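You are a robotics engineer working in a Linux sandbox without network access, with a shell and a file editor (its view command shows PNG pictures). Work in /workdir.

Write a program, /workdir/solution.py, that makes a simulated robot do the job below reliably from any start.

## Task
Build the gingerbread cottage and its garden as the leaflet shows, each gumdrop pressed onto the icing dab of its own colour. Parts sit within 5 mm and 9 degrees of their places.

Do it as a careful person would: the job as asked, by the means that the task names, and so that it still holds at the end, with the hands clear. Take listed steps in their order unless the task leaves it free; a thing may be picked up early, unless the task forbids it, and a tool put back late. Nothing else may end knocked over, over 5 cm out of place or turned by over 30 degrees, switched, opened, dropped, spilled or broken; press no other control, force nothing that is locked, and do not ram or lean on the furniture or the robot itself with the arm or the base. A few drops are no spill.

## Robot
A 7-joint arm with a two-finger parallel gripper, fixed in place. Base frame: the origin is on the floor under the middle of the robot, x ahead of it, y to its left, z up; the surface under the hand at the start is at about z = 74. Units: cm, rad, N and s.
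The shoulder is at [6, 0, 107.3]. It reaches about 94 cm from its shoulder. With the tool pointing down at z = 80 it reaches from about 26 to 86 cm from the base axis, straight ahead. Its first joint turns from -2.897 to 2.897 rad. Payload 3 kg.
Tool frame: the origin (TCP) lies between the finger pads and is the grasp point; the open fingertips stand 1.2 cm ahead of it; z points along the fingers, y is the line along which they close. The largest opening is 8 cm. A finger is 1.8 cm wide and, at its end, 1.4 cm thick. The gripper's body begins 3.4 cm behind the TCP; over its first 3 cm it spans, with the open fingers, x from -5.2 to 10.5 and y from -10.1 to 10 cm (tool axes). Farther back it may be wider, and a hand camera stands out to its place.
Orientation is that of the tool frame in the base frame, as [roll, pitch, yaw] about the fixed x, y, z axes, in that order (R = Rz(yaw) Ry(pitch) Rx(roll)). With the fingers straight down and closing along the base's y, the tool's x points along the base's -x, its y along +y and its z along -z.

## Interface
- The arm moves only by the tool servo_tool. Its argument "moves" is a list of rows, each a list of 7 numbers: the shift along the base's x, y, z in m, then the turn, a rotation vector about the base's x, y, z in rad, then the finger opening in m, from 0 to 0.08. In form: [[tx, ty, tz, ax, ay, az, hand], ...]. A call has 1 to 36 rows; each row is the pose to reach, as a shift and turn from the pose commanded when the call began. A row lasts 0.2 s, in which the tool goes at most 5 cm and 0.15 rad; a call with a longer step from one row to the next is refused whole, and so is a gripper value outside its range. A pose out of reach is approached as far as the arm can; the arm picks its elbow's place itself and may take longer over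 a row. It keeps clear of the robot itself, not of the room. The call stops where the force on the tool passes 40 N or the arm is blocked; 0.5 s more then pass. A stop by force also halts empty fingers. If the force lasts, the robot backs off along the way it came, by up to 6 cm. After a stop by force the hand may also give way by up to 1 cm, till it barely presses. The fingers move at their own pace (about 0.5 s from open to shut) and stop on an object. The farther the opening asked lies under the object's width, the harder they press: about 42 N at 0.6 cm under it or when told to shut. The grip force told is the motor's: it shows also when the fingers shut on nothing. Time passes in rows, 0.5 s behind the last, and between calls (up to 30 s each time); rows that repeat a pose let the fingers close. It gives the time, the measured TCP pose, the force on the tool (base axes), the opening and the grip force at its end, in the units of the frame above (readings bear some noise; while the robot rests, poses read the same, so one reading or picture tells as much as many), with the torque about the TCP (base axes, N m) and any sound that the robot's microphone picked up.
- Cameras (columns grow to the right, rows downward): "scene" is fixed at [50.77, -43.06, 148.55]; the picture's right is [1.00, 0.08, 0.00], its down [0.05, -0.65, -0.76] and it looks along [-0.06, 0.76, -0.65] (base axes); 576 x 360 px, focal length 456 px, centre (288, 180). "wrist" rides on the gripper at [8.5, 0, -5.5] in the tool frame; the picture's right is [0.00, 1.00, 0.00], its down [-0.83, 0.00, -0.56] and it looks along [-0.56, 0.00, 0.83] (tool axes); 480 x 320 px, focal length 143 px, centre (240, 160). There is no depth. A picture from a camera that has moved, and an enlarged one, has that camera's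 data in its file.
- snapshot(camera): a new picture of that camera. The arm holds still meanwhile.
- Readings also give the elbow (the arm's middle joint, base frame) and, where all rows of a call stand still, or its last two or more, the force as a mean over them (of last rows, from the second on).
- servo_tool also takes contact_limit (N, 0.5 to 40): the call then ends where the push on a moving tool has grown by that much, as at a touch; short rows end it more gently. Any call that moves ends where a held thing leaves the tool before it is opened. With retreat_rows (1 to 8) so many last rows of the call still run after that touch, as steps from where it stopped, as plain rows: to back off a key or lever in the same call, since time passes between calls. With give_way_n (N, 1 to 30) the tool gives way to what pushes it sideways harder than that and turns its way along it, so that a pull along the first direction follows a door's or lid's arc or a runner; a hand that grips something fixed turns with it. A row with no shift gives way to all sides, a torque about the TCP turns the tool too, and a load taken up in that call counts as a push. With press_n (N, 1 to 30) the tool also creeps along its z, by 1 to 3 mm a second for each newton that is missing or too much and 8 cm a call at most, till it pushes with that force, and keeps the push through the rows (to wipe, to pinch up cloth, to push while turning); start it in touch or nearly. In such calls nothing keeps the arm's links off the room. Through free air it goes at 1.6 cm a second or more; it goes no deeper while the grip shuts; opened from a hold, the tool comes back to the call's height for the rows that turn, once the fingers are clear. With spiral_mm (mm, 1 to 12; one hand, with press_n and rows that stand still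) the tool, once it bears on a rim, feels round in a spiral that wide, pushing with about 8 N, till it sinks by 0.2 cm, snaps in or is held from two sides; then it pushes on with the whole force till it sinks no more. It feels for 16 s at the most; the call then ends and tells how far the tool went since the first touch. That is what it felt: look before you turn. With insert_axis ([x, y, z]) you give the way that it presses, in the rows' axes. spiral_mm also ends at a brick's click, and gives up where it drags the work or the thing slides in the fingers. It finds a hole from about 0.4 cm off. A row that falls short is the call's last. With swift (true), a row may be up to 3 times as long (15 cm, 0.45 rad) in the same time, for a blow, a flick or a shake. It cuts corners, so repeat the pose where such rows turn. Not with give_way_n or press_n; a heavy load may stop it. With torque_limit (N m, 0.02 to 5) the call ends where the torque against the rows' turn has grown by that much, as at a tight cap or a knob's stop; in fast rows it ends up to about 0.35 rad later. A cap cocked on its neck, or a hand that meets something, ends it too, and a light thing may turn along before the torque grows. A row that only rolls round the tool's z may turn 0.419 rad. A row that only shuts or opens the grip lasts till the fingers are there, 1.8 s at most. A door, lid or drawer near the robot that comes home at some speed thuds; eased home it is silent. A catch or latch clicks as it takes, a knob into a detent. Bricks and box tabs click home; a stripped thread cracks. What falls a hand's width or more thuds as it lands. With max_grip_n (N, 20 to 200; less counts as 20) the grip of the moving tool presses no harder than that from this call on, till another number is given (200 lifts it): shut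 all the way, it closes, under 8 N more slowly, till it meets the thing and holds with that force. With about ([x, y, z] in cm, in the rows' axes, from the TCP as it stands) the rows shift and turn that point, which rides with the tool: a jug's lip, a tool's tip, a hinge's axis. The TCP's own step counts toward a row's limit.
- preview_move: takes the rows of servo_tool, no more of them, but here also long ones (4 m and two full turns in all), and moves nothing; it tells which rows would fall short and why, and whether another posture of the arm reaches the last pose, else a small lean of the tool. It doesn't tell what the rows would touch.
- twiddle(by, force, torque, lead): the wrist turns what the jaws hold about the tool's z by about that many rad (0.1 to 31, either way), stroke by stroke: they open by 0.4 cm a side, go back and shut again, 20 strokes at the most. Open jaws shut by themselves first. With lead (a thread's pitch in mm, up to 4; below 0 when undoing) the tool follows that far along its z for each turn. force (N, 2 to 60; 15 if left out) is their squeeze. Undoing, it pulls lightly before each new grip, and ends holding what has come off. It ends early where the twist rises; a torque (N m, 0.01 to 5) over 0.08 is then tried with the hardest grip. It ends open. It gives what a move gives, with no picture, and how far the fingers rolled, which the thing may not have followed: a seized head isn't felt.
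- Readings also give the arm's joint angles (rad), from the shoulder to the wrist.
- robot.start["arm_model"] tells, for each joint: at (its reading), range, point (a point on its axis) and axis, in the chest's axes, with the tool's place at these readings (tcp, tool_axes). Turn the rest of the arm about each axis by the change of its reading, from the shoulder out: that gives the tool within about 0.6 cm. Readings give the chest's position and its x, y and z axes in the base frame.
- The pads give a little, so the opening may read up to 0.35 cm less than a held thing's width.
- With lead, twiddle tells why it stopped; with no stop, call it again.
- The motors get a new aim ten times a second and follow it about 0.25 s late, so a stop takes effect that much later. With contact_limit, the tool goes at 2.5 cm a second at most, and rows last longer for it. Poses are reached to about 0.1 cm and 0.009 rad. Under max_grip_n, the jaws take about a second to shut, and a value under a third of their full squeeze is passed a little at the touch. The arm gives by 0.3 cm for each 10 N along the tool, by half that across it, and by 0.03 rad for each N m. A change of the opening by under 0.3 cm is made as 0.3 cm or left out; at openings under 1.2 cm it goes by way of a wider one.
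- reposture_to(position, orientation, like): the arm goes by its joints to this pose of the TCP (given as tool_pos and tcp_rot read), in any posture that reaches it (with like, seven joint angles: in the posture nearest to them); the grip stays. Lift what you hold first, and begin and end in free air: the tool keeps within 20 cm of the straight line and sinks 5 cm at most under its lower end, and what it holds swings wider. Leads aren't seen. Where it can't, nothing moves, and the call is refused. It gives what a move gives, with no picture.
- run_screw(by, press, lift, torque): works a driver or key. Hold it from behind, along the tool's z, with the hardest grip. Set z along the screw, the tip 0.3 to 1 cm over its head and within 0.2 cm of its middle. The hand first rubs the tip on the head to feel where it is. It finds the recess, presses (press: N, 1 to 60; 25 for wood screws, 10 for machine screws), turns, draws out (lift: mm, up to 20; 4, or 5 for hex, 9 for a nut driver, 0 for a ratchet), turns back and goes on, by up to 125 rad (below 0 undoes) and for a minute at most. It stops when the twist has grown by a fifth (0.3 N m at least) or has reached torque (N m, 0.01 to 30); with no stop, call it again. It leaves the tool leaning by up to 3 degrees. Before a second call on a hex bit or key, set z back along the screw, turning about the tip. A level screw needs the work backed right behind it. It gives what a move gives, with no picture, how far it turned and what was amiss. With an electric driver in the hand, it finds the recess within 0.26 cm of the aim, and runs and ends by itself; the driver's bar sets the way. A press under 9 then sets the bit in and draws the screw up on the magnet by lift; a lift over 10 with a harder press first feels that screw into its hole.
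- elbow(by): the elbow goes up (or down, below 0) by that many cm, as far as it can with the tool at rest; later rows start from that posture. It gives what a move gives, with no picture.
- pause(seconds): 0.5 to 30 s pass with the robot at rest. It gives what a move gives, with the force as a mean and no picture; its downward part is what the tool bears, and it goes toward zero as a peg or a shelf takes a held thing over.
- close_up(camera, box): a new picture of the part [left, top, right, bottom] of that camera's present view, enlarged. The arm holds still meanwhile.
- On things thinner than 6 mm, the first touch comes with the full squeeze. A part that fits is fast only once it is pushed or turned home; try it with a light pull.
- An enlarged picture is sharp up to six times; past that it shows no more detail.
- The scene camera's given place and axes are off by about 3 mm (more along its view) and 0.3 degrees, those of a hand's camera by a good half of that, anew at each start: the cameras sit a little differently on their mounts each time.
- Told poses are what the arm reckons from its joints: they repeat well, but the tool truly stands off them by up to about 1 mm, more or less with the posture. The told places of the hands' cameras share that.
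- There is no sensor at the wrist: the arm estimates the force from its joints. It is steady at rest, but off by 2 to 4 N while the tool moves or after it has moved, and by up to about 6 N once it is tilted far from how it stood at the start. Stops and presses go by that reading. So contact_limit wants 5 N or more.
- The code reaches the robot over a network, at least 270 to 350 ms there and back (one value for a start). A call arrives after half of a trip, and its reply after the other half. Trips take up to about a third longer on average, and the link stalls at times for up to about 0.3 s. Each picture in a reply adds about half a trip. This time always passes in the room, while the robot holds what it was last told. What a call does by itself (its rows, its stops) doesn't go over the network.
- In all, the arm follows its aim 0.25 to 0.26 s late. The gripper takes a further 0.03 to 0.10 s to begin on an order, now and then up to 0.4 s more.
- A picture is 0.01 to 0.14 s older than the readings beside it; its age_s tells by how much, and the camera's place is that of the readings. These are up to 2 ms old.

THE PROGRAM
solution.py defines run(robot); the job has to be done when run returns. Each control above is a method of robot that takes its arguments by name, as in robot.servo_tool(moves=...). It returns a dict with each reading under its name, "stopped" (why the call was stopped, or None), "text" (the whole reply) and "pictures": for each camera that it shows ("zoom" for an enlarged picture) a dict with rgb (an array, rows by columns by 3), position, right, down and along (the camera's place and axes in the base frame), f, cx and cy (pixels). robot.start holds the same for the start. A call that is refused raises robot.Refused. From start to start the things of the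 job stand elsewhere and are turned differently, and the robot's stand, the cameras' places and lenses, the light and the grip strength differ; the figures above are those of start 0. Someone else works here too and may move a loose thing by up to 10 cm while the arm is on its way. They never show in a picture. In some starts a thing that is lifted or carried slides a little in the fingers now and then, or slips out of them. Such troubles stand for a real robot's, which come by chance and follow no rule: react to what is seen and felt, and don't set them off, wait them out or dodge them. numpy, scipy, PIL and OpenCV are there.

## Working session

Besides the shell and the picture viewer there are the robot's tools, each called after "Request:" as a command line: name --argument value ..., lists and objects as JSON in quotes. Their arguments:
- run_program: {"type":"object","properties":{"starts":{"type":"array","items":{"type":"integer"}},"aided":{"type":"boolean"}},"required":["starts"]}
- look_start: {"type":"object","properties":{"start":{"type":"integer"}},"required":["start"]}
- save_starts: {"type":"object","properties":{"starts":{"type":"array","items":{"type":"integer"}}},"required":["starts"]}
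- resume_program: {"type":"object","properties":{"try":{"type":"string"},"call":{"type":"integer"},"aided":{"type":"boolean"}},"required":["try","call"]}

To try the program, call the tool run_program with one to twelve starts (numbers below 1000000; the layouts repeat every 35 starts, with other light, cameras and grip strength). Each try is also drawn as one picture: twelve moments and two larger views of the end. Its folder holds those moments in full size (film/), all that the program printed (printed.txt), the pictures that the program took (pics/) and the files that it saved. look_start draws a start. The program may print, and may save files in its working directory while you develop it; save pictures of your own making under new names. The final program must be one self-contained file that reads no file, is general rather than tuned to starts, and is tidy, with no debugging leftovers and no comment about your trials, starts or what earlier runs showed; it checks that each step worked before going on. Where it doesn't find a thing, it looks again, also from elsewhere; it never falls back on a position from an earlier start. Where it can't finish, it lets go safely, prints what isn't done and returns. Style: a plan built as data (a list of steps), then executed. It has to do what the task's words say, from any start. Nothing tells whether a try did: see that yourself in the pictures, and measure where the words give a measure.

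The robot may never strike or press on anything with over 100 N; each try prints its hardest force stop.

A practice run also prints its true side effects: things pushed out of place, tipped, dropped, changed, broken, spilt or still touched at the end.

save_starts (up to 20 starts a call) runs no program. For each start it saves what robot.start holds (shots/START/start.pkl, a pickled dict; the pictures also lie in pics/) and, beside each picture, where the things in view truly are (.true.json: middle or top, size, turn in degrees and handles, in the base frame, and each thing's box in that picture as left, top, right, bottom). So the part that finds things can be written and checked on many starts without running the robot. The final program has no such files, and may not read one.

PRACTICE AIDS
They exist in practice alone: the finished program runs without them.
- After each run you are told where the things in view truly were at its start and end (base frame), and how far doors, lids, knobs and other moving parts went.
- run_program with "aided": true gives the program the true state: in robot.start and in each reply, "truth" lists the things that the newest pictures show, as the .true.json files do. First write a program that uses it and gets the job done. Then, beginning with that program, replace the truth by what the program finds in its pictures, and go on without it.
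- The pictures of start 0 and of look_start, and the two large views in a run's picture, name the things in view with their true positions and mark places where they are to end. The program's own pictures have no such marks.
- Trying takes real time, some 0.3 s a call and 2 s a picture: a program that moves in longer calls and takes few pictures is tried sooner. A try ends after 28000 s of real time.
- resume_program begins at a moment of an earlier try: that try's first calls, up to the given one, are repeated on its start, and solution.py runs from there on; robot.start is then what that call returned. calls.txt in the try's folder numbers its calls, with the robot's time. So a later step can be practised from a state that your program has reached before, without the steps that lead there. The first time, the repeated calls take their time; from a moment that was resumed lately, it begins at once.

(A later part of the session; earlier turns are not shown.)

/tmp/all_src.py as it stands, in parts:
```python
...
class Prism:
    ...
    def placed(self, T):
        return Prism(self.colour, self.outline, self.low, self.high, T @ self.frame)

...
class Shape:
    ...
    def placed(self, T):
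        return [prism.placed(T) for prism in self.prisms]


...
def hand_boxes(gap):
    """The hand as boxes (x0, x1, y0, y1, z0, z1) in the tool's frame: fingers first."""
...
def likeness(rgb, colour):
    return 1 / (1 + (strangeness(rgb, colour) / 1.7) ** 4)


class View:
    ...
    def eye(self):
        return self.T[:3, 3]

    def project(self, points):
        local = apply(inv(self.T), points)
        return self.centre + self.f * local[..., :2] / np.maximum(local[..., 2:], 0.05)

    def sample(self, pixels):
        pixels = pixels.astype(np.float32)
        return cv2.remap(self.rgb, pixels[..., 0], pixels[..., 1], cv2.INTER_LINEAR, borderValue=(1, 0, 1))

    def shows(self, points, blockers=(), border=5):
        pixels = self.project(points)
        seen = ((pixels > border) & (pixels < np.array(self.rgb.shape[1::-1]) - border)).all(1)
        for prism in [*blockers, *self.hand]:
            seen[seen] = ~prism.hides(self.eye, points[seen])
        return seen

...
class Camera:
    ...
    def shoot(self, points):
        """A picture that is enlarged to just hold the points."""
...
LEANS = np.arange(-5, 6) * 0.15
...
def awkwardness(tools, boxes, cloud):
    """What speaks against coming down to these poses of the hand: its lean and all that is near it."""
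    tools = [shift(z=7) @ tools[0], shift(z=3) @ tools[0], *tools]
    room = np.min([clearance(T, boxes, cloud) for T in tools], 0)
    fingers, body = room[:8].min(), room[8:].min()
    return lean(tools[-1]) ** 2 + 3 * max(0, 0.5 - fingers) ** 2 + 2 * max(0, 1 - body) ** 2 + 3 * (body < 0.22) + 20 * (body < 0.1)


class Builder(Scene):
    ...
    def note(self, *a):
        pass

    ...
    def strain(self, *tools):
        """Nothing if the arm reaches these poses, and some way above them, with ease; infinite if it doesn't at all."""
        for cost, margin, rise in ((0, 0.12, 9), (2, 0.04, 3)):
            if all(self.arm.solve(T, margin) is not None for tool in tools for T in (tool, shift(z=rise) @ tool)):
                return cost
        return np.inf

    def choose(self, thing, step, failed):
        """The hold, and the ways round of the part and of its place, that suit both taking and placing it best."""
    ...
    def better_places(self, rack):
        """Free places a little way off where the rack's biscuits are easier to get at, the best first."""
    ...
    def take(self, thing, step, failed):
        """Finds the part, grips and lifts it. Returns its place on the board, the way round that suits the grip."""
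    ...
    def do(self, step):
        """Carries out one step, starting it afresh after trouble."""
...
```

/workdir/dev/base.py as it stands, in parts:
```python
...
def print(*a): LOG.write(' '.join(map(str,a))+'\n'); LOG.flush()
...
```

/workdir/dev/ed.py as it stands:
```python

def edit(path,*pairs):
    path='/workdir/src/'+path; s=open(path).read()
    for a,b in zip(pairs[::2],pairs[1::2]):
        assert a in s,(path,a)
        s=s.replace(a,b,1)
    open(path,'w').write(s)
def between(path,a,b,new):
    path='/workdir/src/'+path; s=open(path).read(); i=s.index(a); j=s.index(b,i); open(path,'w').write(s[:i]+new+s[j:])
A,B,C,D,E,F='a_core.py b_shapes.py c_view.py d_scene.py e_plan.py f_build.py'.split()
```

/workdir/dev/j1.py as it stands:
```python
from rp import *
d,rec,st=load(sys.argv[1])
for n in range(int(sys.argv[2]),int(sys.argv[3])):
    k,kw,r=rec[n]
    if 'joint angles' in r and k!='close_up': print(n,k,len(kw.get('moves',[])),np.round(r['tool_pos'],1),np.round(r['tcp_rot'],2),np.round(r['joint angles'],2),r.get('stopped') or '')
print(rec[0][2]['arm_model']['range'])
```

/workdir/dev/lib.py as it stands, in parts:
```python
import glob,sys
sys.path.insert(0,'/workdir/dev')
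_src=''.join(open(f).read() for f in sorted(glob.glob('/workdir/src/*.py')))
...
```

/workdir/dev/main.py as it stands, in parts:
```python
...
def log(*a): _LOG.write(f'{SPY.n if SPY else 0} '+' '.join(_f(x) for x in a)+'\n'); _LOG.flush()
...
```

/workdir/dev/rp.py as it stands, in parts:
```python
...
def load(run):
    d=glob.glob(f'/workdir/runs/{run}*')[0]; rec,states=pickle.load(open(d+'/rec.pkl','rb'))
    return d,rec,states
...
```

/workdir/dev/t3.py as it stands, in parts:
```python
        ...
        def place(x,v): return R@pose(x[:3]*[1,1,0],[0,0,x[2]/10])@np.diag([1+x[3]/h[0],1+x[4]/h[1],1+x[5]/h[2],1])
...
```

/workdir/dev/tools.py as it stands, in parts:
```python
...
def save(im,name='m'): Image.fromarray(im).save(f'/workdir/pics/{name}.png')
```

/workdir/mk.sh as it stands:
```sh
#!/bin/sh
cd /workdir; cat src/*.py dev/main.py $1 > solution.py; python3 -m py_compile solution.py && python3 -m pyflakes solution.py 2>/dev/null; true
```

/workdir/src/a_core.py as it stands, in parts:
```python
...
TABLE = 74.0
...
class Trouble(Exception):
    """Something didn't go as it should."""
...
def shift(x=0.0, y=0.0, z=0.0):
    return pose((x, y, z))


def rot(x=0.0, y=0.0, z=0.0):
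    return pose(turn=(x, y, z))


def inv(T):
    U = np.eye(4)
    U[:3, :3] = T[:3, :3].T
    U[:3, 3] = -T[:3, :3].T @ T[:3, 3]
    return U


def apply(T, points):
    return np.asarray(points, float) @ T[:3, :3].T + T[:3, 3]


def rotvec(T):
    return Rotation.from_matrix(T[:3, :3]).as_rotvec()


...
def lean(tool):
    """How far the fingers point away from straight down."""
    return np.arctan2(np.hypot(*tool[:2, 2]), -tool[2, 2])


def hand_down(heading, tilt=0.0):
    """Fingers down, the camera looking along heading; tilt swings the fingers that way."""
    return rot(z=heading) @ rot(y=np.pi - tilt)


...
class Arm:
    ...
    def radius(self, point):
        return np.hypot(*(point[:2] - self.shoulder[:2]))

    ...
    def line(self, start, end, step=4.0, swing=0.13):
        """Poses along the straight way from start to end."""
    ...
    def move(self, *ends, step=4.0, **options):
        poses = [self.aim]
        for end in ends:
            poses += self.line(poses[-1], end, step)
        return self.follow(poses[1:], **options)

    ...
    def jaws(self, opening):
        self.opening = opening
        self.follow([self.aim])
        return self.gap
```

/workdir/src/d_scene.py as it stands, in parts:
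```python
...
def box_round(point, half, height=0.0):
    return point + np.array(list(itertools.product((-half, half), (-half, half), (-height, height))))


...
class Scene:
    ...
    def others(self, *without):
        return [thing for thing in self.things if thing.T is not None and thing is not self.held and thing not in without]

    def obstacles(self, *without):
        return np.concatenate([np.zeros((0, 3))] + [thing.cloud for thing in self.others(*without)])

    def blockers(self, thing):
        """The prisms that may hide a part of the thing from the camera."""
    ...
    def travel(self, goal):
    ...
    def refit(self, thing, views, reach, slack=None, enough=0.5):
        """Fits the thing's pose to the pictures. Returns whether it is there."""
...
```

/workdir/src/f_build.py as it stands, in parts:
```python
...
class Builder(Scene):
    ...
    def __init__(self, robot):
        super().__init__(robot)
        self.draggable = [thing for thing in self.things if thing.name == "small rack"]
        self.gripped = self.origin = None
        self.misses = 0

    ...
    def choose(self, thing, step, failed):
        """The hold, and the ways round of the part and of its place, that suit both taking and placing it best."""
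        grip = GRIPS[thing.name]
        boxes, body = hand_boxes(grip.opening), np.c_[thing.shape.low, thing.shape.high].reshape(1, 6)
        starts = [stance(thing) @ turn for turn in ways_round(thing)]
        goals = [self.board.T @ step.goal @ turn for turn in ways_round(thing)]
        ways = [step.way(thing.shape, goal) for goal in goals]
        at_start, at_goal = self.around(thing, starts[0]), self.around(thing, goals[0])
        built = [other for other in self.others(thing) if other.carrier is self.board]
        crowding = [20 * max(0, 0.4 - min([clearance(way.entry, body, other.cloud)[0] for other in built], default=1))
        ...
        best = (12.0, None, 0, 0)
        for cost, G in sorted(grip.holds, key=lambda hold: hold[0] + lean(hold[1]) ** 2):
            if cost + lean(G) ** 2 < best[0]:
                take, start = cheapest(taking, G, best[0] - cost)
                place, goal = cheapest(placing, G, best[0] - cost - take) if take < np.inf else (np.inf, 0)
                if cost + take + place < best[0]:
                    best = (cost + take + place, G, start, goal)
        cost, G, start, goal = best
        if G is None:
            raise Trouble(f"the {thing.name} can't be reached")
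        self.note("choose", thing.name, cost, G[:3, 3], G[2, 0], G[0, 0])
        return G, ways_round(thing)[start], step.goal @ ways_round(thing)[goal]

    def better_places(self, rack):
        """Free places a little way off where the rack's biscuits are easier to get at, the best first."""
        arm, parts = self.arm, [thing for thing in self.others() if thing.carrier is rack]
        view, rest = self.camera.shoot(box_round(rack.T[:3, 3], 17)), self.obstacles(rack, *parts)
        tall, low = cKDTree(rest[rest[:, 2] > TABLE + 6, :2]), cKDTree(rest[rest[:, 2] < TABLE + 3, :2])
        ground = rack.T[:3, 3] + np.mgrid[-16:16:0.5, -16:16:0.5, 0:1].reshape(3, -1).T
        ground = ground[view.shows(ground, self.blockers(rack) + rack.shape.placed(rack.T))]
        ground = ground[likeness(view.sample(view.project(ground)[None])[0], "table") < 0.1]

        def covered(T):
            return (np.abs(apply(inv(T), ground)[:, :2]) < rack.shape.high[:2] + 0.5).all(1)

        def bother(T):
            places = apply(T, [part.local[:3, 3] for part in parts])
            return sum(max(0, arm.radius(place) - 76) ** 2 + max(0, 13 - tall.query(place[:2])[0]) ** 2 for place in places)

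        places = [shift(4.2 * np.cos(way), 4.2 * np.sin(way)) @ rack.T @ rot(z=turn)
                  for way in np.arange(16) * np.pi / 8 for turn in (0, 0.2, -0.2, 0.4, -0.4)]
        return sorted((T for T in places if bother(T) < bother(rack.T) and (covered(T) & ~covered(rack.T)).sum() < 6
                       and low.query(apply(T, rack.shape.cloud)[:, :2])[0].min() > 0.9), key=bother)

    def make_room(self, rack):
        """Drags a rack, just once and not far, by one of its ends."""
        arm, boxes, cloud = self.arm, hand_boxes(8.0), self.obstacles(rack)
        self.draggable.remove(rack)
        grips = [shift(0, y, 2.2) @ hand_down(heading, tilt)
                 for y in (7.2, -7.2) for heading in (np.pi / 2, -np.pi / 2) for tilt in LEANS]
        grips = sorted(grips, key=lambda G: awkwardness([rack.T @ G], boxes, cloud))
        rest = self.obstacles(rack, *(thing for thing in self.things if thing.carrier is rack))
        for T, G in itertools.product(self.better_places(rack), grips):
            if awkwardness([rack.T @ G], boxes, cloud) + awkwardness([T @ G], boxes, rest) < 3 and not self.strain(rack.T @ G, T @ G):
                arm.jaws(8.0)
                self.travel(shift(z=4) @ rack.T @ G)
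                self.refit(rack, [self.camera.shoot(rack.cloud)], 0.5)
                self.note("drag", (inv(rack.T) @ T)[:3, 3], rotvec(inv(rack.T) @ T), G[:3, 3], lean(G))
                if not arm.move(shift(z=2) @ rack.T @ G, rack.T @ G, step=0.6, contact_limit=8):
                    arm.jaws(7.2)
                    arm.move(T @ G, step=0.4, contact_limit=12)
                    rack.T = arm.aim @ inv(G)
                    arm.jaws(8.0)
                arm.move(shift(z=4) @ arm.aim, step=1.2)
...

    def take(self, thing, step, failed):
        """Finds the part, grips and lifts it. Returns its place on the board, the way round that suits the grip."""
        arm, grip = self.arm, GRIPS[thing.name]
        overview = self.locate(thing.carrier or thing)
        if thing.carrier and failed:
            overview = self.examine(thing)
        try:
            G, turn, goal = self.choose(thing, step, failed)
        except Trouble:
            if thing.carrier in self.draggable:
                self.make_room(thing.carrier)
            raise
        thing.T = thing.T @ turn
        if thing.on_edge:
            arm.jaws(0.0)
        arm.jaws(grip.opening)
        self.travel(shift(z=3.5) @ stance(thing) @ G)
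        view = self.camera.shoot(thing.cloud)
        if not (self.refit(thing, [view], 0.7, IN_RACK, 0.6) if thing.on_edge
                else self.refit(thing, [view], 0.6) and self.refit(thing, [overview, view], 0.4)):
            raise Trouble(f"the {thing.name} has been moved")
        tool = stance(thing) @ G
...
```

```bash
cd /workdir/dev; python3 - <<'E'
import sys; sys.path.insert(0,'/workdir/dev')
from ed import *
between(F,'    def better_places(self, rack):','    def take(self','''    def better_places(self, rack):
        """Free places close to the rack's own, those first where its biscuits are easiest to get at."""
        arm, parts = self.arm, [thing for thing in self.others() if thing.carrier is rack]
        view, rest = self.camera.shoot(box_round(rack.T[:3, 3], 17)), self.obstacles(rack, *parts)
        tall, low = cKDTree(rest[rest[:, 2] > TABLE + 6, :2]), cKDTree(rest[rest[:, 2] < TABLE + 3, :2])
        ground = rack.T[:3, 3] + np.mgrid[-19:19:0.5, -19:19:0.5, 0:1].reshape(3, -1).T
        ground = ground[view.shows(ground, self.blockers(rack) + rack.shape.placed(rack.T))]
        ground = ground[likeness(view.sample(view.project(ground)[None])[0], "table") < 0.1]

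        def covered(T):
            return (np.abs(apply(inv(T), ground)[:, :2]) < rack.shape.high[:2] + 0.5).all(1)

        def free(T):
            return (covered(T) & ~covered(rack.T)).sum() < 6 and low.query(apply(T, rack.shape.cloud)[:, :2])[0].min() > 0.9

        def bother(T):
            places = apply(T, [part.local[:3, 3] for part in parts])
            return sum(max(0, arm.radius(place) - 76) ** 2 + max(0, 13 - tall.query(place[:2])[0]) ** 2 for place in places)

        places = [shift(far * np.cos(way), far * np.sin(way)) @ rack.T @ inv(self.dragged) @ rot(z=turn)
                  for far in (2.5, 4.2) for way in np.arange(16) * np.pi / 8 for turn in (0, 0.2, -0.2, 0.4, -0.4)]
        return sorted((T for T in places if all(map(free, arm.line(rack.T, T, 2.0, 0.3)))), key=bother)

    def within_reach(self, thing, step, T):
        """Whether the part could be taken and placed if its rack stood at T."""
        rack, now = thing.carrier, thing.carrier.T
        rack.T = T
        choice = self.choose(thing, step, [])
        rack.T = now
        return choice is not None

    def make_room(self, thing, step):
        """Drags the part's rack by one of its ends, never far from where it first stood, till the hand gets at the part."""
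        arm, rack = self.arm, thing.carrier
        boxes, cloud = hand_boxes(8.0), self.obstacles(rack)
        rest = self.obstacles(rack, *(other for other in self.things if other.carrier is rack))
        grips = [shift(0, y, 2.2) @ hand_down(heading, tilt)
                 for y in (7.2, 4.5, -4.5, -7.2) for heading in (np.pi / 2, -np.pi / 2) for tilt in LEANS]
        grips = sorted(((awkwardness([rack.T @ G], boxes, cloud), G) for G in grips), key=lambda grip: grip[0])
        for T in self.better_places(rack)[:30]:
            G = next((G for cost, G in grips
                      if cost + awkwardness([T @ G], boxes, rest) < 3 and not self.strain(rack.T @ G, T @ G)), None)
            if G is not None and self.within_reach(thing, step, T):
                arm.jaws(8.0)
                self.travel(shift(z=4) @ rack.T @ G)
                self.refit(rack, [self.camera.shoot(rack.cloud)], 0.5)
                self.note("drag", (inv(rack.T) @ T)[:3, 3], rotvec(inv(rack.T) @ T), G[:3, 3], lean(G))
                if not arm.move(shift(z=2) @ rack.T @ G, rack.T @ G, step=0.6, contact_limit=8):
                    arm.jaws(7.2)
                    arm.move(T @ G, step=0.4, contact_limit=12)
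                    self.dragged = self.dragged @ inv(rack.T) @ arm.aim @ inv(G)
                    rack.T = arm.aim @ inv(G)
                    arm.jaws(8.0)
                arm.move(shift(z=4) @ arm.aim, step=1.2)
                return

''')
edit(F,'''        try:
            G, turn, goal = self.choose(thing, step, failed)
        except Trouble:
            if thing.carrier in self.draggable:
                self.make_room(thing.carrier)
            raise
''','''        choice = self.choose(thing, step, failed)
        if choice is None:
            if thing.carrier and thing.carrier.name == "small rack":
                self.make_room(thing, step)
            raise Trouble(f"the {thing.name} can't be reached")
        G, turn, goal = choice
''','''        self.draggable = [thing for thing in self.things if thing.name == "small rack"]
''','''        self.dragged = np.eye(4)
''','''        if G is None:
            raise Trouble(f"the {thing.name} can't be reached")
''','''        if G is None:
            return None
''','suit both taking and placing it best."""','suit both taking and placing it best, if any do."""')
E
python3 mkres.py 050_start162 260 2
```

```text
['259 516.4 s servo_tool', '260 516.7 s close_up', '261 522.6 s servo_tool', '262 522.9 s close_up']
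```

Request:
resume_program --try "050_start162" --call 260 --aided true

```text
start 162: the program ran to its end; ended at 641 s after 60 calls; force stops 0; side effects: none; picture: runs/059_start162/film.png
truly, at the start (base frame, cm): iced cake board middle [48.2, 36.4, 75.1], turned 54.0 degrees; gingerbread side wall middle [35.0, 61.7, 78.2], turned 41.0 degrees; doorway gable middle [30.0, 67.4, 79.7], turned 41.0 degrees; gingerbread roof panel middle [23.7, 44.9, 75.0], turned -71.0 degrees; gingerbread fence middle [68.4, 28.3, 76.9], turned 38.0 degrees; gingerbread side wall middle [37.5, 58.8, 78.2], turned 41.0 degrees; window gable middle [32.5, 64.5, 79.7], turned 41.0 degrees; gingerbread roof panel middle [13.8, 70.3, 75.0], turned -114.0 degrees; gingerbread fence middle [70.6, 25.5, 76.9], turned 38.0 degrees; forked tree half middle [77.3, 17.0, 78.8], turned 38.0 degrees; pointed tree half middle [75.1, 19.8, 79.1], turned 38.0 degrees; red gingerbread door middle [72.8, 22.6, 77.3], turned 38.0 degrees; wafer roll middle [62.8, 1.0, 74.7], turned 66.0 degrees; red gumdrop middle [79.3, 8.1, 75.0], turned 76.0 degrees; yellow gumdrop middle [64.1, 13.4, 75.5], turned 104.0 degrees; green gumdrop middle [58.2, 12.1, 75.2], turned -70.0 degrees
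truly, at the end (base frame, cm): iced cake board middle [48.2, 36.4, 75.1], turned 54.0 degrees; gingerbread side wall middle [45.2, 38.2, 78.4], turned 144.0 degrees; doorway gable middle [46.6, 32.0, 80.9], turned -126.0 degrees; gingerbread roof panel middle [40.4, 31.5, 83.9], turned -126.0 degrees; gingerbread fence middle [56.6, 31.8, 77.1], turned -126.0 degrees; gingerbread side wall middle [40.3, 31.4, 78.4], turned -36.0 degrees; gingerbread roof panel middle [45.2, 38.0, 83.9], turned 54.0 degrees; gingerbread fence middle [50.0, 22.7, 77.1], turned 54.0 degrees; forked tree half middle [49.0, 46.9, 79.0], turned -126.0 degrees; pointed tree half middle [49.0, 46.9, 80.3], turned -36.0 degrees; red gingerbread door middle [47.4, 29.4, 77.5], turned 144.0 degrees; wafer roll middle [42.7, 34.8, 86.6], turned 54.0 degrees; red gumdrop middle [79.3, 8.1, 75.0], turned 76.0 degrees; yellow gumdrop middle [64.1, 13.4, 75.5], turned 104.0 degrees; green gumdrop middle [58.2, 12.1, 75.2], turned -70.0 degrees; purple gumdrop middle [81.9, 27.7, 75.0], turned -93.0 degrees
```

```bash
cd /workdir/dev; python3 sum.py 059; grep -E "untwist|short|choose" ../runs/059*/log.txt; python3 j1.py 059 22 34; grep reposture ../runs/059*/calls.txt; python3 mkres.py 050_start133 235 4
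```

```text
059_start162: |0 fen es |30 fen es END 60
2 choose fence 0.679 [0.88 -0.0 3.92] -0.435 0.9
27 untwist 3.0 [0.089 0.099 0.461 2.587 0.998 0.143 -1.372] [0.448 -0.18 0.022 2.621 0.559 0.372 -0.962]
32 choose fence 0.639 [0.839 -0.0 3.937] -0.296 0.955
24 servo_tool 12 [49.3 21.7 79.3] [ 3.14  0.42 -2.2 ] [ 0.03  0.49  0.55  2.31  1.88 -0.06 -2.35] 
25 servo_tool 1 [49.4 21.8 79.3] [ 3.14  0.42 -2.2 ] [ 0.03  0.49  0.55  2.31  1.87 -0.07 -2.35] 
26 servo_tool 4 [49.4 21.7 83.3] [ 3.14  0.42 -2.2 ] [-0.02  0.34  0.6   2.48  1.35 -0.02 -1.77] 
27 servo_tool 3 [49.2 21.6 89.2] [ 3.14  0.42 -2.2 ] [ 0.09  0.1   0.46  2.59  1.    0.14 -1.37] 
28 reposture_to 0 [49.4 21.6 99. ] [ 3.14  0.42 -2.2 ] [ 0.44 -0.18  0.02  2.62  0.56  0.37 -0.96] 
29 servo_tool 20 [52.4 18.  91.9] [ 3.14  0.15 -1.13] [ 0.38  0.1  -0.04  2.38  0.24  0.7  -1.86] 
31 servo_tool 11 [70.7 28.8 97.1] [-3.14 -0.3  -1.24] [ 0.58  0.62 -0.12  1.44 -0.25  1.14 -1.31] 
33 servo_tool 1 [70.7 28.8 97.1] [-3.14 -0.29 -1.24] [ 0.57  0.62 -0.12  1.44 -0.25  1.14 -1.31] 
[[-2.86234, 2.86234], [-1.72788, 1.72788], [-2.86234, 2.86234], [0.10472, 3.03687], [-2.86234, 2.86234], [-0.57596, 3.12414], [-3.64774, 2.07694]]
288 572.3 s reposture_to
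['234 496.0 s servo_tool', '235 496.4 s close_up', '236 502.3 s servo_tool', '237 502.7 s close_up']
```

Request:
resume_program --try "050_start133" --call 235 --aided true

```text
start 133: the program ran to its end; ended at 806 s after 134 calls; force stops 0; side effects: none; picture: runs/060_start133/film.png
truly, at the start (base frame, cm): iced cake board middle [54.3, 40.3, 75.1], turned -128.0 degrees; gingerbread side wall middle [44.6, 70.4, 78.2], turned 64.0 degrees; doorway gable middle [37.8, 73.7, 79.7], turned 64.0 degrees; gingerbread roof panel middle [32.1, 56.5, 75.0], turned 43.0 degrees; gingerbread fence middle [75.2, 34.3, 76.9], turned 80.0 degrees; gingerbread side wall middle [48.0, 68.7, 78.2], turned 64.0 degrees; window gable middle [41.2, 72.0, 79.7], turned 64.0 degrees; gingerbread roof panel middle [17.3, 68.6, 75.0], turned -42.0 degrees; gingerbread fence middle [78.8, 33.6, 76.9], turned 80.0 degrees; forked tree half middle [89.4, 31.7, 78.8], turned 80.0 degrees; pointed tree half middle [85.8, 32.4, 79.1], turned 80.0 degrees; red gingerbread door middle [82.3, 33.0, 77.3], turned 80.0 degrees; wafer roll middle [75.8, 6.7, 74.7], turned -8.0 degrees; red gumdrop middle [56.8, 16.0, 75.0], turned -138.0 degrees; yellow gumdrop middle [58.9, 19.5, 75.0], turned -62.0 degrees; green gumdrop middle [80.9, 15.1, 75.0], turned 5.0 degrees
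truly, at the end (base frame, cm): iced cake board middle [54.3, 40.3, 75.1], turned -128.0 degrees; doorway gable middle [56.1, 44.7, 80.9], turned -129.0 degrees; gingerbread roof panel middle [57.4, 38.5, 83.9], turned 51.0 degrees; gingerbread fence middle [46.1, 45.2, 77.1], turned -129.0 degrees; window gable middle [63.6, 38.6, 80.9], turned 51.0 degrees; gingerbread roof panel middle [62.4, 44.8, 83.9], turned 51.0 degrees; gingerbread fence middle [53.1, 54.1, 77.1], turned -129.0 degrees; forked tree half middle [53.0, 29.8, 79.0], turned 51.0 degrees; pointed tree half middle [53.0, 29.8, 80.3], turned 141.0 degrees; wafer roll middle [60.1, 41.5, 86.6], turned -129.0 degrees; red gumdrop middle [56.8, 16.0, 75.0], turned -138.0 degrees; yellow gumdrop middle [58.9, 19.5, 75.0], turned -62.0 degrees; green gumdrop middle [80.9, 15.1, 75.0], turned 5.0 degrees; purple gumdrop middle [68.7, 10.9, 75.0], turned -105.0 degrees
```

```bash
cd /workdir/dev; python3 sum.py 060; grep -E "untwist|short|choose|drag" ../runs/060*/log.txt; sed -n '/^120 ===/,$p' ../runs/050_start140/log.txt | cut -c1-220 | head -40; python3 v1.py 050_start140 122-150
```

```text
060_start133: |0 for <12 forked tree can't be reached>es |41 poi es |62 fen es |91 fen <103 fence can't be reached>es END 134
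3 choose forked tree 0.296 [0.089 -0.0 7.487] -0.296 0.955
7 drag [-3.425 2.442 0.013] [-0.0 -0.0 -0.399] [0.0 4.5 2.2] 0.0
15 choose forked tree 0.296 [0.089 -0.0 7.487] -0.296 0.955
43 choose pointed tree 0.056 [0.045 -0.0 8.497] -0.149 0.989
64 choose fence 1.203 [1.545 -0.0 3.947] -0.149 0.989
94 choose fence 0.639 [0.839 -0.0 3.937] -0.296 0.955
98 drag [2.705 -2.915 -0.002] [-0.0 -0.0 0.8] [0.0 4.5 2.2] 0.0
106 choose fence 0.639 [0.839 -0.0 3.937] -0.296 0.955
120 === STEP door clock 246.5
122 spot small rack 0.666 [-0.25 0.0 0.0]
122 refit small rack 0.961 [0.117 -0.024 0.006] [-0.0 -0.0 0.005]
122 choose door 2.093 [0.645 0.0 5.547] 0.149 -0.989
127 refit door 1.0 [-0.08 0.074 -0.001] [-0.004 -0.0 0.002]
131 gripped 0.59 7.2
135 refit board 0.827 [-0.108 0.005 0.034] [-0.0 -0.0 0.002]
135 site [-0.013 0.0 0.0 -0.0] 0.769
135 sight True 0.0 0.983 [-0.0 -0.013 -0.0] [-0.0 -0.001 -0.001 0.008]
138 site [-0.067 -0.032 0.01 0.0] 1.0
138 sight True 0.0 1.0 [0.0 -0.01 -0.001] [0.0 0.001 -0.001 0.003]
141 gauge None 0.015 [-0.3 0.5 1.0]
144 site [-0.068 0.0 0.0 0.0] 0.167
144 sight True 0.0 1.0 [0.001 -0.004 0.001] [0.0 0.0 -0.0 -0.013]
148 site [0.0 0.0 0.0 0.0] 0.0
148 sight True 0.0 0.8 [0.0 0.002 -0.001] [0.0 0.0 -0.0 -0.018]
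148 entry [-0.045 0.089 0.05] 0.115
149 SOUND heard: crash
149 STOP stopped in row 8: the force on the tool changed by as much as was asked; the commanded pose now lies [-1.0, -0.2, 0.5]
149 stage STOP -0.328 -0.3 [-1.242 -0.057 0.173]
153 refit board 0.933 [0.029 -0.121 -0.028] [0.0 0.0 -0.005]
156 refit board 0.971 [-0.045 -0.025 -0.002] [0.0 0.0 0.0]
156 trouble the door isn't where it should be
159 END clock 323.8
```

View /workdir/pics/m.png

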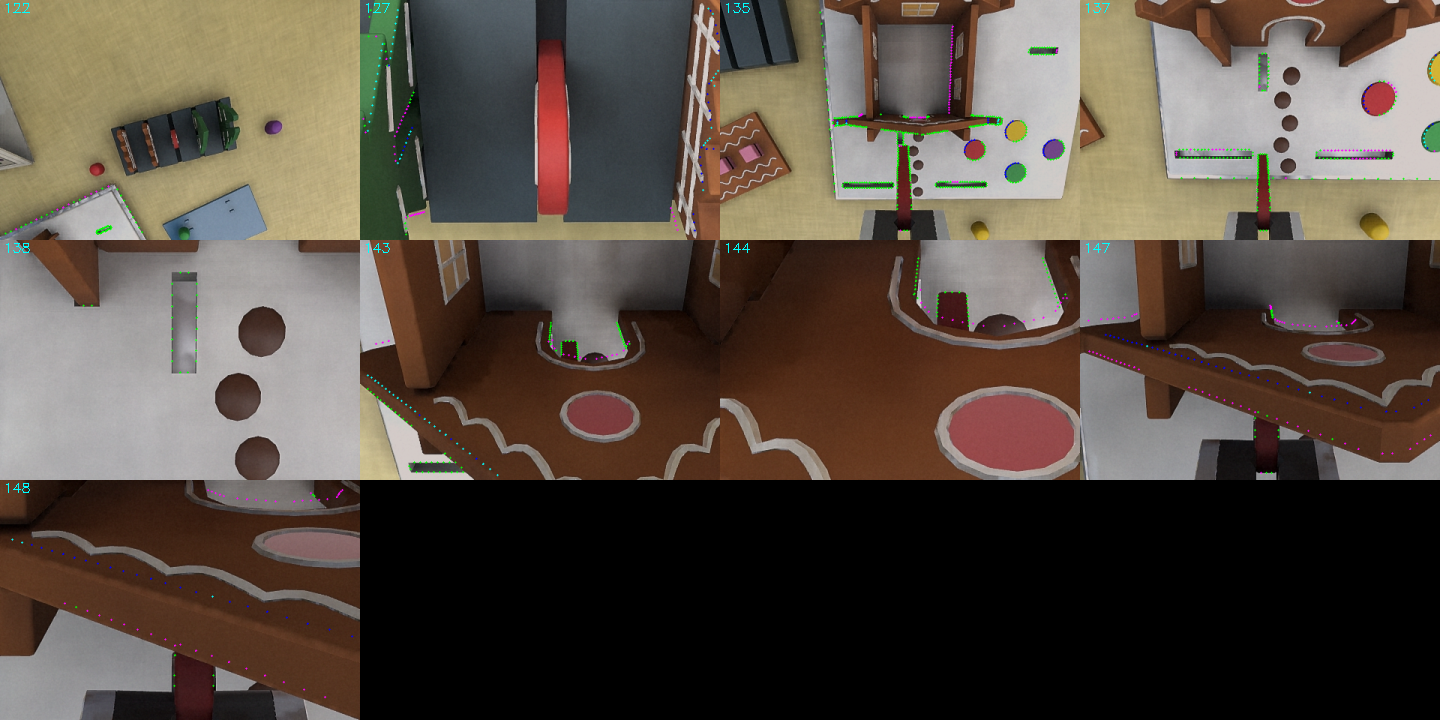

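```bash
cd /workdir/dev; cat > e1.py <<'E'
import glob,re,sys,collections,numpy as np
R=collections.defaultdict(list)
for d in sorted(sum([glob.glob(f'/workdir/runs/{p}_*') for p in sys.argv[1:]],[])):
    part=None; last=None; grip=None; ch=None
    for l in open(d+'/log.txt'):
        w=l.replace('[',' ').replace(']',' ').split()
        if len(w)<2: continue
        if w[1]=='===': part=' '.join(w[3:w.index('clock')])
        if w[1]=='entry': last=[float(x) for x in w[2:6]]
        if w[1]=='gripped': grip=float(w[3])
        if w[1]=='choose': ch=[float(x) for x in w[-6:]]
        if w[1]=='stage': R[part].append((d[-12:],last,grip,ch,w[2],[float(x) for x in w[3:8]]))
for p,L in R.items():
    if 'gum' in p or p in('roof','wafer'): continue
    y=np.array([r[1][1] for r in L]); x=np.array([r[1][0] for r in L]); print(p,len(L),'y rms %.3f max %.3f'%(np.sqrt((y**2).mean()),abs(y).max()),'x rms %.3f'%np.sqrt((x**2).mean()),np.sort(abs(y))[-5:])
for r in R['door']: print(*r)
E
python3 e1.py 042 045 050
```

```text
wall 44 y rms 0.038 max 0.099 x rms 0.048 [0.067 0.068 0.078 0.08  0.099]
window gable 24 y rms 0.046 max 0.101 x rms 0.043 [0.064 0.073 0.074 0.075 0.101]
doorway gable 21 y rms 0.041 max 0.097 x rms 0.057 [0.049 0.061 0.067 0.085 0.097]
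door 22 y rms 0.065 max 0.126 x rms 0.046 [0.079 0.089 0.092 0.116 0.126]
forked tree 24 y rms 0.054 max 0.117 x rms 0.075 [0.075 0.079 0.082 0.104 0.117]
pointed tree 16 y rms 0.047 max 0.086 x rms 0.070 [0.064 0.065 0.069 0.083 0.086]
fence 28 y rms 0.027 max 0.067 x rms 0.046 [0.033 0.035 0.053 0.053 0.067]
042_start115 [0.012, 0.057, -0.05, 0.078] 7.1 [1.671, 0.769, 0.0, 5.248, 0.565, -0.825] None [-0.011, -0.1, -0.101, -0.073, -0.055]
042_start116 [0.057, 0.036, 0.072, 0.101] 5.0 [1.918, 0.689, 0.0, 5.537, 0.296, -0.955] None [-0.106, -1.7, 0.011, 0.101, 0.114]
042_start117 [-0.073, 0.058, 0.038, 0.103] 5.4 [1.734, 0.73, 0.0, 5.52, 0.435, -0.9] None [-0.038, -0.8, -0.034, -0.112, 0.027]
042_start118 [0.038, 0.092, -0.02, 0.105] 4.8 [2.119, 0.645, 0.0, 5.547, 0.149, -0.989] None [-0.016, 0.6, -0.094, 0.021, 0.021]
042_start120 [0.008, 0.024, -0.07, 0.085] 4.1 [1.67, 0.769, 0.0, 5.248, 0.565, -0.825] None [-0.058, -0.3, -0.108, -0.057, -0.004]
042_start121 [-0.051, 0.038, -0.012, 0.066] 5.2 [1.67, 0.769, 0.0, 5.248, 0.565, -0.825] None [-0.026, -0.8, -0.161, 0.033, -0.078]
042_start122 [-0.058, 0.126, -0.025, 0.143] 4.0 [1.914, 0.689, 0.0, 5.537, 0.296, -0.955] None [0.019, 1.2, -0.162, -0.016, -0.032]
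045_start125 [-0.037, -0.009, 0.03, 0.054] 3.9 [1.67, 0.769, 0.0, 5.248, 0.565, -0.825] None [-0.006, 1.1, -0.21, 0.04, -0.096]
045_start126 [0.031, 0.056, 0.007, 0.067] 5.8 [1.916, 0.689, 0.0, 5.537, 0.296, -0.955] None [-0.033, -0.8, -0.072, 0.12, 0.012]
045_start127 [-0.025, -0.047, -0.005, 0.078] 7.0 [1.914, 0.689, 0.0, 5.537, 0.296, -0.955] STOP [0.409, 1.6, -0.709, -0.076, -0.598]
045_start127 [-0.046, 0.116, -0.01, 0.145] 7.9 [2.92, 0.689, 0.0, 5.537, 0.296, -0.955] STOP [0.634, 1.2, -0.753, 0.014, -0.859]
045_start127 [0.023, 0.074, 0.008, 0.08] 7.5 [3.922, 0.689, 0.0, 5.537, 0.296, -0.955] None [-0.03, -1.7, -0.129, -0.021, -0.008]
045_start154 [-0.094, 0.07, 0.037, 0.129] 5.9 [1.913, 0.689, 0.0, 5.537, 0.296, -0.955] None [-0.077, -1.0, 0.007, 0.053, 0.082]
045_start156 [0.018, 0.051, 0.013, 0.083] 4.7 [1.67, 0.769, 0.0, 5.248, 0.565, -0.825] None [-0.032, 0.3, -0.169, -0.084, -0.064]
050_start133 [0.086, -0.017, -0.019, 0.096] 6.9 [1.728, 0.769, 0.0, 5.248, 0.565, -0.825] None [-0.001, -0.7, -0.115, -0.01, -0.075]
050_start134 [-0.029, -0.061, 0.028, 0.082] 6.3 [1.949, 0.689, 0.0, 5.537, 0.296, -0.955] None [-0.052, -1.5, -0.163, 0.007, 0.008]
050_start136 [-0.068, 0.006, -0.018, 0.073] 7.3 [2.091, 0.645, 0.0, 5.547, 0.149, -0.989] None [0.044, -0.2, -0.126, 0.053, -0.061]
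050_start140 [-0.045, 0.089, 0.05, 0.115] 7.2 [2.093, 0.645, 0.0, 5.547, 0.149, -0.989] STOP [-0.328, -0.3, -1.242, -0.057, 0.173]
050_start159 [-0.008, -0.079, 0.013, 0.083] 5.3 [1.754, 0.73, 0.0, 5.52, 0.435, -0.9] None [-0.018, -0.1, -0.099, -0.071, -0.026]
050_start160 [-0.02, 0.049, -0.018, 0.058] 4.1 [1.525, 0.769, -0.0, 5.498, -0.565, 0.825] None [0.023, -1.0, -0.012, -0.126, -0.019]
050_start162 [0.018, 0.073, 0.051, 0.096] 4.4 [1.526, 0.769, -0.0, 5.498, -0.565, 0.825] None [-0.11, 0.2, 0.028, -0.065, 0.121]
050_start167 [0.003, -0.017, 0.074, 0.082] 3.7 [1.706, 0.769, 0.0, 5.498, 0.565, -0.825] None [-0.052, -1.3, -0.121, -0.226, -0.017]
```

```bash
cd /workdir/dev; cat > j4.py <<'E'
from rp import *
d,rec,st=load(sys.argv[1])
for n in range(int(sys.argv[2]),int(sys.argv[3])):
    k,kw,r=rec[n]
    if k=='servo_tool': print(n,len(kw['moves']),np.round(np.array(kw['moves'][-1])*[100,100,100,1,1,1,100],3),'|',np.round(r['tool_pos'],2),np.round(r['tcp_rot'],3),np.round(r['joint angles'],2),r['contact_force'],r['finger_gap'],r['finger_force'])
    else: print(n,k,np.round(list(r['pictures'].values())[0]['position'],3))
print(rec[int(sys.argv[3])-1][2]['text'][:900])
E
python3 j4.py 050_start140 136 150
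```

```text
136 9 [-4.946 -5.041 -9.5    0.003  0.002  0.005  0.46 ] | [33.97 31.9  83.32] [-3.138 -0.373  0.82 ] [ 1.52  0.33 -0.87  2.72 -1.02 -0.34 -2.18] [-0.1, 0.0, 0.8] 0.59 6.8
137 close_up [37.88 36.17 91.59]
138 close_up [37.89 36.16 91.6 ]
139 6 [ 6.164  5.078  0.448 -0.164  0.149 -0.003  0.46 ] | [40.16 37.05 83.75] [-3.138 -0.143  0.817] [ 0.23  0.33  0.52  2.45 -0.52  0.29 -2.75] [-0.1, 0.5, 0.1] 0.59 7.0
140 3 [ 0.    0.   -1.1   0.    0.    0.    0.46] | [40.11 37.05 82.64] [-3.14  -0.146  0.817] [ 0.26  0.36  0.48  2.44 -0.57  0.27 -2.71] [0.3, 0.1, 0.7] 0.59 7.2
141 7 [ 0.    0.   -1.1   0.    0.    0.    0.46] | [40.07 37.06 81.59] [-3.14  -0.146  0.817] [ 0.29  0.39  0.44  2.44 -0.61  0.25 -2.68] [-0.3, 0.5, 1.0] 0.59 7.2
142 2 [0.   0.   0.5  0.   0.   0.   0.46] | [40.06 37.02 82.07] [-3.14  -0.145  0.817] [ 0.28  0.38  0.46  2.44 -0.6   0.26 -2.69] [-0.8, 0.7, 0.9] 0.59 7.1
143 close_up [45.16 42.5  88.81]
144 close_up [45.16 42.51 88.81]
145 2 [-1.369  0.024  0.435  0.162 -0.154  0.002  0.46 ] | [38.73 37.11 82.56] [-3.141 -0.377  0.824] [ 0.92  0.36 -0.26  2.48 -1.17 -0.15 -2.08] [-0.4, 0.8, 1.7] 0.59 7.4
146 2 [ 0.    0.   -0.6   0.    0.    0.    0.46] | [38.77 37.   81.94] [ 3.14  -0.375  0.824] [ 0.99  0.39 -0.34  2.47 -1.18 -0.18 -2.06] [-0.6, 1.7, 0.8] 0.59 7.3
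147 close_up [42.64 41.26 90.25]
148 close_up [42.63 41.26 90.25]
149 14 [ 0.446  0.602 -1.04  -0.18   0.17  -0.005  0.46 ] | [38.23 36.69 80.59] [-3.14  -0.342  0.812] [ 0.93  0.41 -0.27  2.47 -1.14 -0.16 -2.09] [-1.0, -0.2, 0.5] 0.62 39.9
clock: 305.4
tool_pos: [38.23, 36.69, 80.59]
tcp_rot: [-3.14, -0.342, 0.812]
contact_force: [-1.0, -0.2, 0.5]
ft_torque: [-0.05, -0.01, -0.04]
finger_gap: 0.62
finger_force: 39.9
joint angles: [0.934, 0.41, -0.271, 2.47, -1.141, -0.159, -2.089]
elbow: [19.62, 14.58, 133.1]
joints allow a turn about the tool's z of: [6.283, -1.92]
chest position: [0.01, -0.01, 107.3]
chest axes: [[1.0, 0.0, 0.0], [0.0, 1.0, 0.0001], [0.0, -0.0001, 1.0]]
heard: crash
stopped in row 8: the force on the tool changed by as much as was asked; the commanded pose now lies on the row's line, as far along as the tool got
```

```bash
cd /workdir/dev; cat > e2.py <<'E'
from rp import *
for d in sorted(sum([glob.glob(f'/workdir/runs/{p}_*') for p in sys.argv[1:]],[])):
    try: rec,st=pickle.load(open(d+'/rec.pkl','rb'))
    except: continue
    prev=None
    for n,(k,kw,r) in enumerate(rec):
        if k!='servo_tool': continue
        op=kw['moves'][-1][6]*100
        if abs(op-.46)<.01 and (r['finger_force']>10 or 'crash' in r['text'] or r['stopped']): 
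            if not(prev and prev[0]==n-1 and prev[1]>10): print(d[-12:],n,len(kw['moves']),{a:b for a,b in kw.items() if a!='moves'},r['finger_gap'],r['finger_force'],'before',pf,'crash' if 'crash' in r['text'] else '',(r['stopped'] or '')[:50],r['contact_force'])
            prev=(n,r['finger_force'])
        pf=(r['finger_gap'],r['finger_force'])
E
python3 e2.py 039 040 041 042 045 050 | awk '{k=$1} c[k]++<6'
```

```text
039_start111 73 1 {} 0.4 0.1 before (1.46, 0.0) crash  [-2.0, -0.7, -0.3]
039_start112 27 4 {} 0.38 0.1 before (0.58, 6.3)  stopped in row 4: the held thing left the tool; th [2.3, -1.1, -0.8]
039_start112 61 1 {} 0.38 0.1 before (1.44, 0.0) crash  [1.2, -0.6, 0.7]
039_start113 41 1 {} 0.41 0.0 before (1.48, 0.1) crash  [0.8, -0.2, -1.7]
039_start114 38 10 {'contact_limit': 9} 0.59 4.2 before (0.59, 3.7)  stopped in row 10: the force on the tool changed b [1.5, -1.8, -0.9]
040_start112 38 11 {'contact_limit': 9} 0.58 7.0 before (0.58, 6.6)  stopped in row 11: the force on the tool changed b [-0.3, -1.4, -0.9]
040_start112 45 1 {} 0.38 0.0 before (1.47, 0.1) crash  [1.8, -1.4, -0.6]
040_start113 38 11 {'contact_limit': 9} 0.58 7.5 before (0.58, 7.6)  stopped in row 11: the force on the tool changed b [0.0, -1.1, -0.4]
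040_start113 45 1 {} 0.41 0.0 before (1.48, 0.1) crash  [-0.4, -0.7, 0.1]
040_start114 190 11 {'contact_limit': 9} 0.59 3.9 before (0.59, 4.1)  stopped in row 11: the force on the tool changed b [0.8, -0.6, 0.0]
040_start114 240 11 {'contact_limit': 9} 0.59 4.3 before (0.59, 4.3)  stopped in row 5: the force on the tool changed by [1.4, -0.4, 1.5]
040_start114 261 11 {'contact_limit': 9} 0.59 4.7 before (0.59, 4.5)  stopped in row 4: the force on the tool changed by [-0.3, 0.2, 1.0]
040_start114 291 11 {'contact_limit': 9} 0.59 3.7 before (0.59, 4.1)  stopped in row 11: the force on the tool changed b [1.3, -2.6, -0.7]
041_start112 27 4 {} 0.38 0.0 before (0.58, 6.7)  stopped in row 4: the held thing left the tool; th [1.8, -0.7, -2.1]
041_start112 55 11 {'contact_limit': 9} 0.58 6.5 before (0.58, 6.4)  stopped in row 11: the force on the tool changed b [2.6, -1.3, -1.3]
041_start112 189 11 {'contact_limit': 9} 0.58 6.3 before (0.58, 6.1)  stopped in row 7: the force on the tool changed by [1.5, -3.1, -1.5]
041_start112 199 12 {'contact_limit': 9} 0.61 33.9 before (0.58, 6.0) crash  [2.9, -1.4, -0.5]
041_start113 38 11 {'contact_limit': 9} 0.58 7.4 before (0.58, 7.2)  stopped in row 11: the force on the tool changed b [-0.2, -0.7, -0.2]
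041_start113 139 11 {'contact_limit': 9} 0.58 7.4 before (0.58, 7.3)  stopped in row 11: the force on the tool changed b [0.5, -0.7, 0.3]
041_start113 174 14 {'contact_limit': 9} 0.58 8.1 before (0.58, 7.7)  stopped in row 13: the force on the tool changed b [0.3, -0.6, -0.9]
041_start113 245 10 {'contact_limit': 9} 0.58 7.8 before (0.58, 8.1)  stopped in row 9: the force on the tool changed by [0.5, -0.9, 0.4]
041_start114 52 4 {} 0.4 0.1 before (0.59, 3.6)  stopped in row 4: the held thing left the tool; th [0.8, -2.2, -2.1]
041_start114 78 11 {'contact_limit': 9} 0.59 3.8 before (0.59, 3.7)  stopped in row 10: the force on the tool changed b [2.3, -0.8, -0.3]
041_start114 129 19 {'contact_limit': 9} 0.61 4.5 before (0.59, 3.6)  stopped in row 19: the force on the tool changed b [-0.4, 0.8, 0.3]
042_start119 91 19 {'contact_limit': 9} 0.6 8.0 before (0.6, 7.8)  stopped in row 14: the force on the tool changed b [-1.0, -1.7, 1.3]
042_start119 96 6 {'contact_limit': 8} 0.6 8.1 before (0.6, 7.9)  stopped in row 2: the force on the tool changed by [-1.0, -0.1, 0.8]
042_start119 117 19 {'contact_limit': 9} 0.6 8.0 before (0.6, 7.9)  stopped in row 14: the force on the tool changed b [-1.2, -0.3, -0.7]
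042_start119 122 6 {'contact_limit': 8} 0.6 7.9 before (0.6, 8.1)  stopped in row 4: the force on the tool changed by [-0.9, -0.1, 1.0]
042_start119 135 1 {} 0.4 0.0 before (1.5, 0.0) crash  [-1.2, 0.4, -0.4]
042_start121 232 13 {'contact_limit': 9} 0.6 5.0 before (0.6, 5.6)  stopped in row 13: the force on the tool changed b [0.7, -0.7, -0.4]
042_start121 259 7 {'contact_limit': 8} 0.6 6.0 before (0.6, 4.9)  stopped in row 7: the force on the tool changed by [-0.5, -2.2, -0.5]
042_start121 297 13 {'contact_limit': 9} 0.6 5.6 before (0.6, 5.2)  stopped in row 13: the force on the tool passed it [-0.8, -0.2, -1.4]
042_start121 361 13 {'contact_limit': 9} 0.6 26.5 before (0.6, 5.5) crash stopped in row 12: the force on the tool changed b [-0.1, -0.9, -1.9]
042_start122 233 7 {'contact_limit': 8} 0.58 4.4 before (0.58, 5.1)  stopped in row 7: the force on the tool changed by [-1.0, 1.6, -0.6]
042_start122 268 13 {'contact_limit': 9} 0.58 5.1 before (0.58, 5.3)  stopped in row 13: the force on the tool changed b [-0.2, -1.8, -2.7]
042_start122 400 4 {} 0.41 0.1 before (0.58, 5.2)  stopped in row 4: the held thing left the tool; th [1.6, 1.1, -2.7]
045_start123 107 1 {} 0.65 24.0 before (1.5, 0.1) crash  [0.2, 0.7, -1.6]
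045_start123 111 3 {} 0.65 24.0 before (0.65, 24.3)   [1.5, 0.3, -0.2]
045_start123 114 19 {'contact_limit': 9} 0.65 24.1 before (0.65, 24.1)   [1.9, 0.0, 0.1]
045_start125 273 12 {'contact_limit': 9} 0.61 3.9 before (0.61, 3.7) crash  [-0.7, -2.2, 0.6]
045_start127 33 7 {'contact_limit': 8} 0.55 7.2 before (0.55, 7.2)  stopped in row 4: the force on the tool changed by [-0.6, 1.4, 1.1]
045_start127 135 12 {'contact_limit': 9} 0.55 6.7 before (0.55, 6.9)  stopped in row 3: the force on the tool changed by [-0.3, 0.4, 3.6]
045_start127 139 6 {'contact_limit': 8} 0.56 7.0 before (0.55, 7.0)  stopped in row 5: the force on the tool changed by [-1.9, 1.2, 3.8]
045_start127 166 12 {'contact_limit': 9} 0.57 7.4 before (0.57, 7.7)  stopped in row 4: the force on the tool changed by [-0.6, 0.2, 2.3]
045_start127 285 14 {'contact_limit': 9} 0.59 8.8 before (0.59, 8.5)  stopped in row 13: the force on the tool changed b [-2.6, -0.1, 1.7]
045_start127 290 6 {'contact_limit': 8} 0.59 8.3 before (0.59, 8.7)  stopped in row 5: the force on the tool changed by [0.0, 0.4, 2.7]
045_start132 28 15 {} 0.41 0.0 before (0.58, 5.0)  stopped in row 13: the held thing left the tool; t [-0.3, -0.2, 0.0]
045_start156 90 19 {'contact_limit': 9} 0.61 5.2 before (0.61, 5.4)  stopped in row 18: the force on the tool changed b [0.4, 0.6, -0.8]
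045_start156 95 6 {'contact_limit': 8} 0.61 5.3 before (0.61, 5.3)  stopped in row 4: the force on the tool changed by [1.5, 0.0, -0.7]
050_start133 59 2 {} 0.41 0.0 before (0.41, 0.1)  stopped in row 1: the held thing left the tool; th [-1.1, -0.6, -2.9]
050_start140 149 14 {'contact_limit': 9} 0.62 39.9 before (0.59, 7.3) crash stopped in row 8: the force on the tool changed by [-1.0, -0.2, 0.5]
050_start159 226 7 {'contact_limit': 8} 0.59 6.0 before (0.59, 6.3)  stopped in row 6: the force on the tool changed by [0.1, -0.7, -0.6]
050_start159 298 1 {} 0.57 19.4 before (0.99, 0.0) crash  [-1.8, 0.1, -2.9]
050_start159 302 8 {} 0.57 18.5 before (0.57, 18.6)   [-2.4, 0.0, -3.9]
050_start159 308 1 {} 0.57 18.3 before (0.57, 18.6)   [-3.7, 0.9, -3.4]
050_start159 312 12 {'contact_limit': 9} 0.57 18.6 before (0.57, 18.5)   [-2.6, 0.5, -2.5]
050_start160 313 7 {'contact_limit': 8} 0.59 5.2 before (0.59, 5.5)  stopped in row 7: the force on the tool changed by [0.3, -0.5, 1.6]
```

```bash
cd /workdir; ls -t pics | head -60; ls runs | head -12; ls runs/001*/ runs/001*/pics | head -30
```

```text
m.png
m1.png
o74.png
o46.png
o18.png
m2.png
m0.png
003_start3
004_start3
005_start20
006_start20
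007_start20
008_start20
009_start20
010_start20
011_start20
011_start26
011_start27
012_start20ls: cannot access 'runs/001*/': No such file or directory
ls: cannot access 'runs/001*/pics': No such file or directory
```

```bash
cd /workdir; ls runs/003_start3/pics runs/004_start3/pics | head -40; python3 - <<'E'
import glob
from PIL import Image
fs=sorted(glob.glob('/workdir/runs/003_start3/pics/*.png'))[:16]
W=Image.new('RGB',(1440,960))
for k,f in enumerate(fs): W.paste(Image.open(f).convert('RGB').resize((360,240)),(k%4*360,k//4*240))
W.save('/workdir/pics/m.png')
E
```

```text
runs/003_start3/pics:
000_scene.json
000_scene.png
000_wrist.json
000_wrist.png
001_zoom.json
001_zoom.png
002_zoom.json
002_zoom.png
003_zoom.json
003_zoom.png
004_zoom.json
004_zoom.png
005_zoom.json
005_zoom.png
006_zoom.json
006_zoom.png
007_zoom.json
007_zoom.png
008_zoom.json
008_zoom.png
009_zoom.json
009_zoom.png

runs/004_start3/pics:
000_scene.json
000_scene.png
000_wrist.json
000_wrist.png
003_zoom.json
003_zoom.png
005_zoom.json
005_zoom.png
006_zoom.json
006_zoom.png
007_zoom.json
007_zoom.png
008_zoom.json
008_zoom.png
011_zoom.json
```

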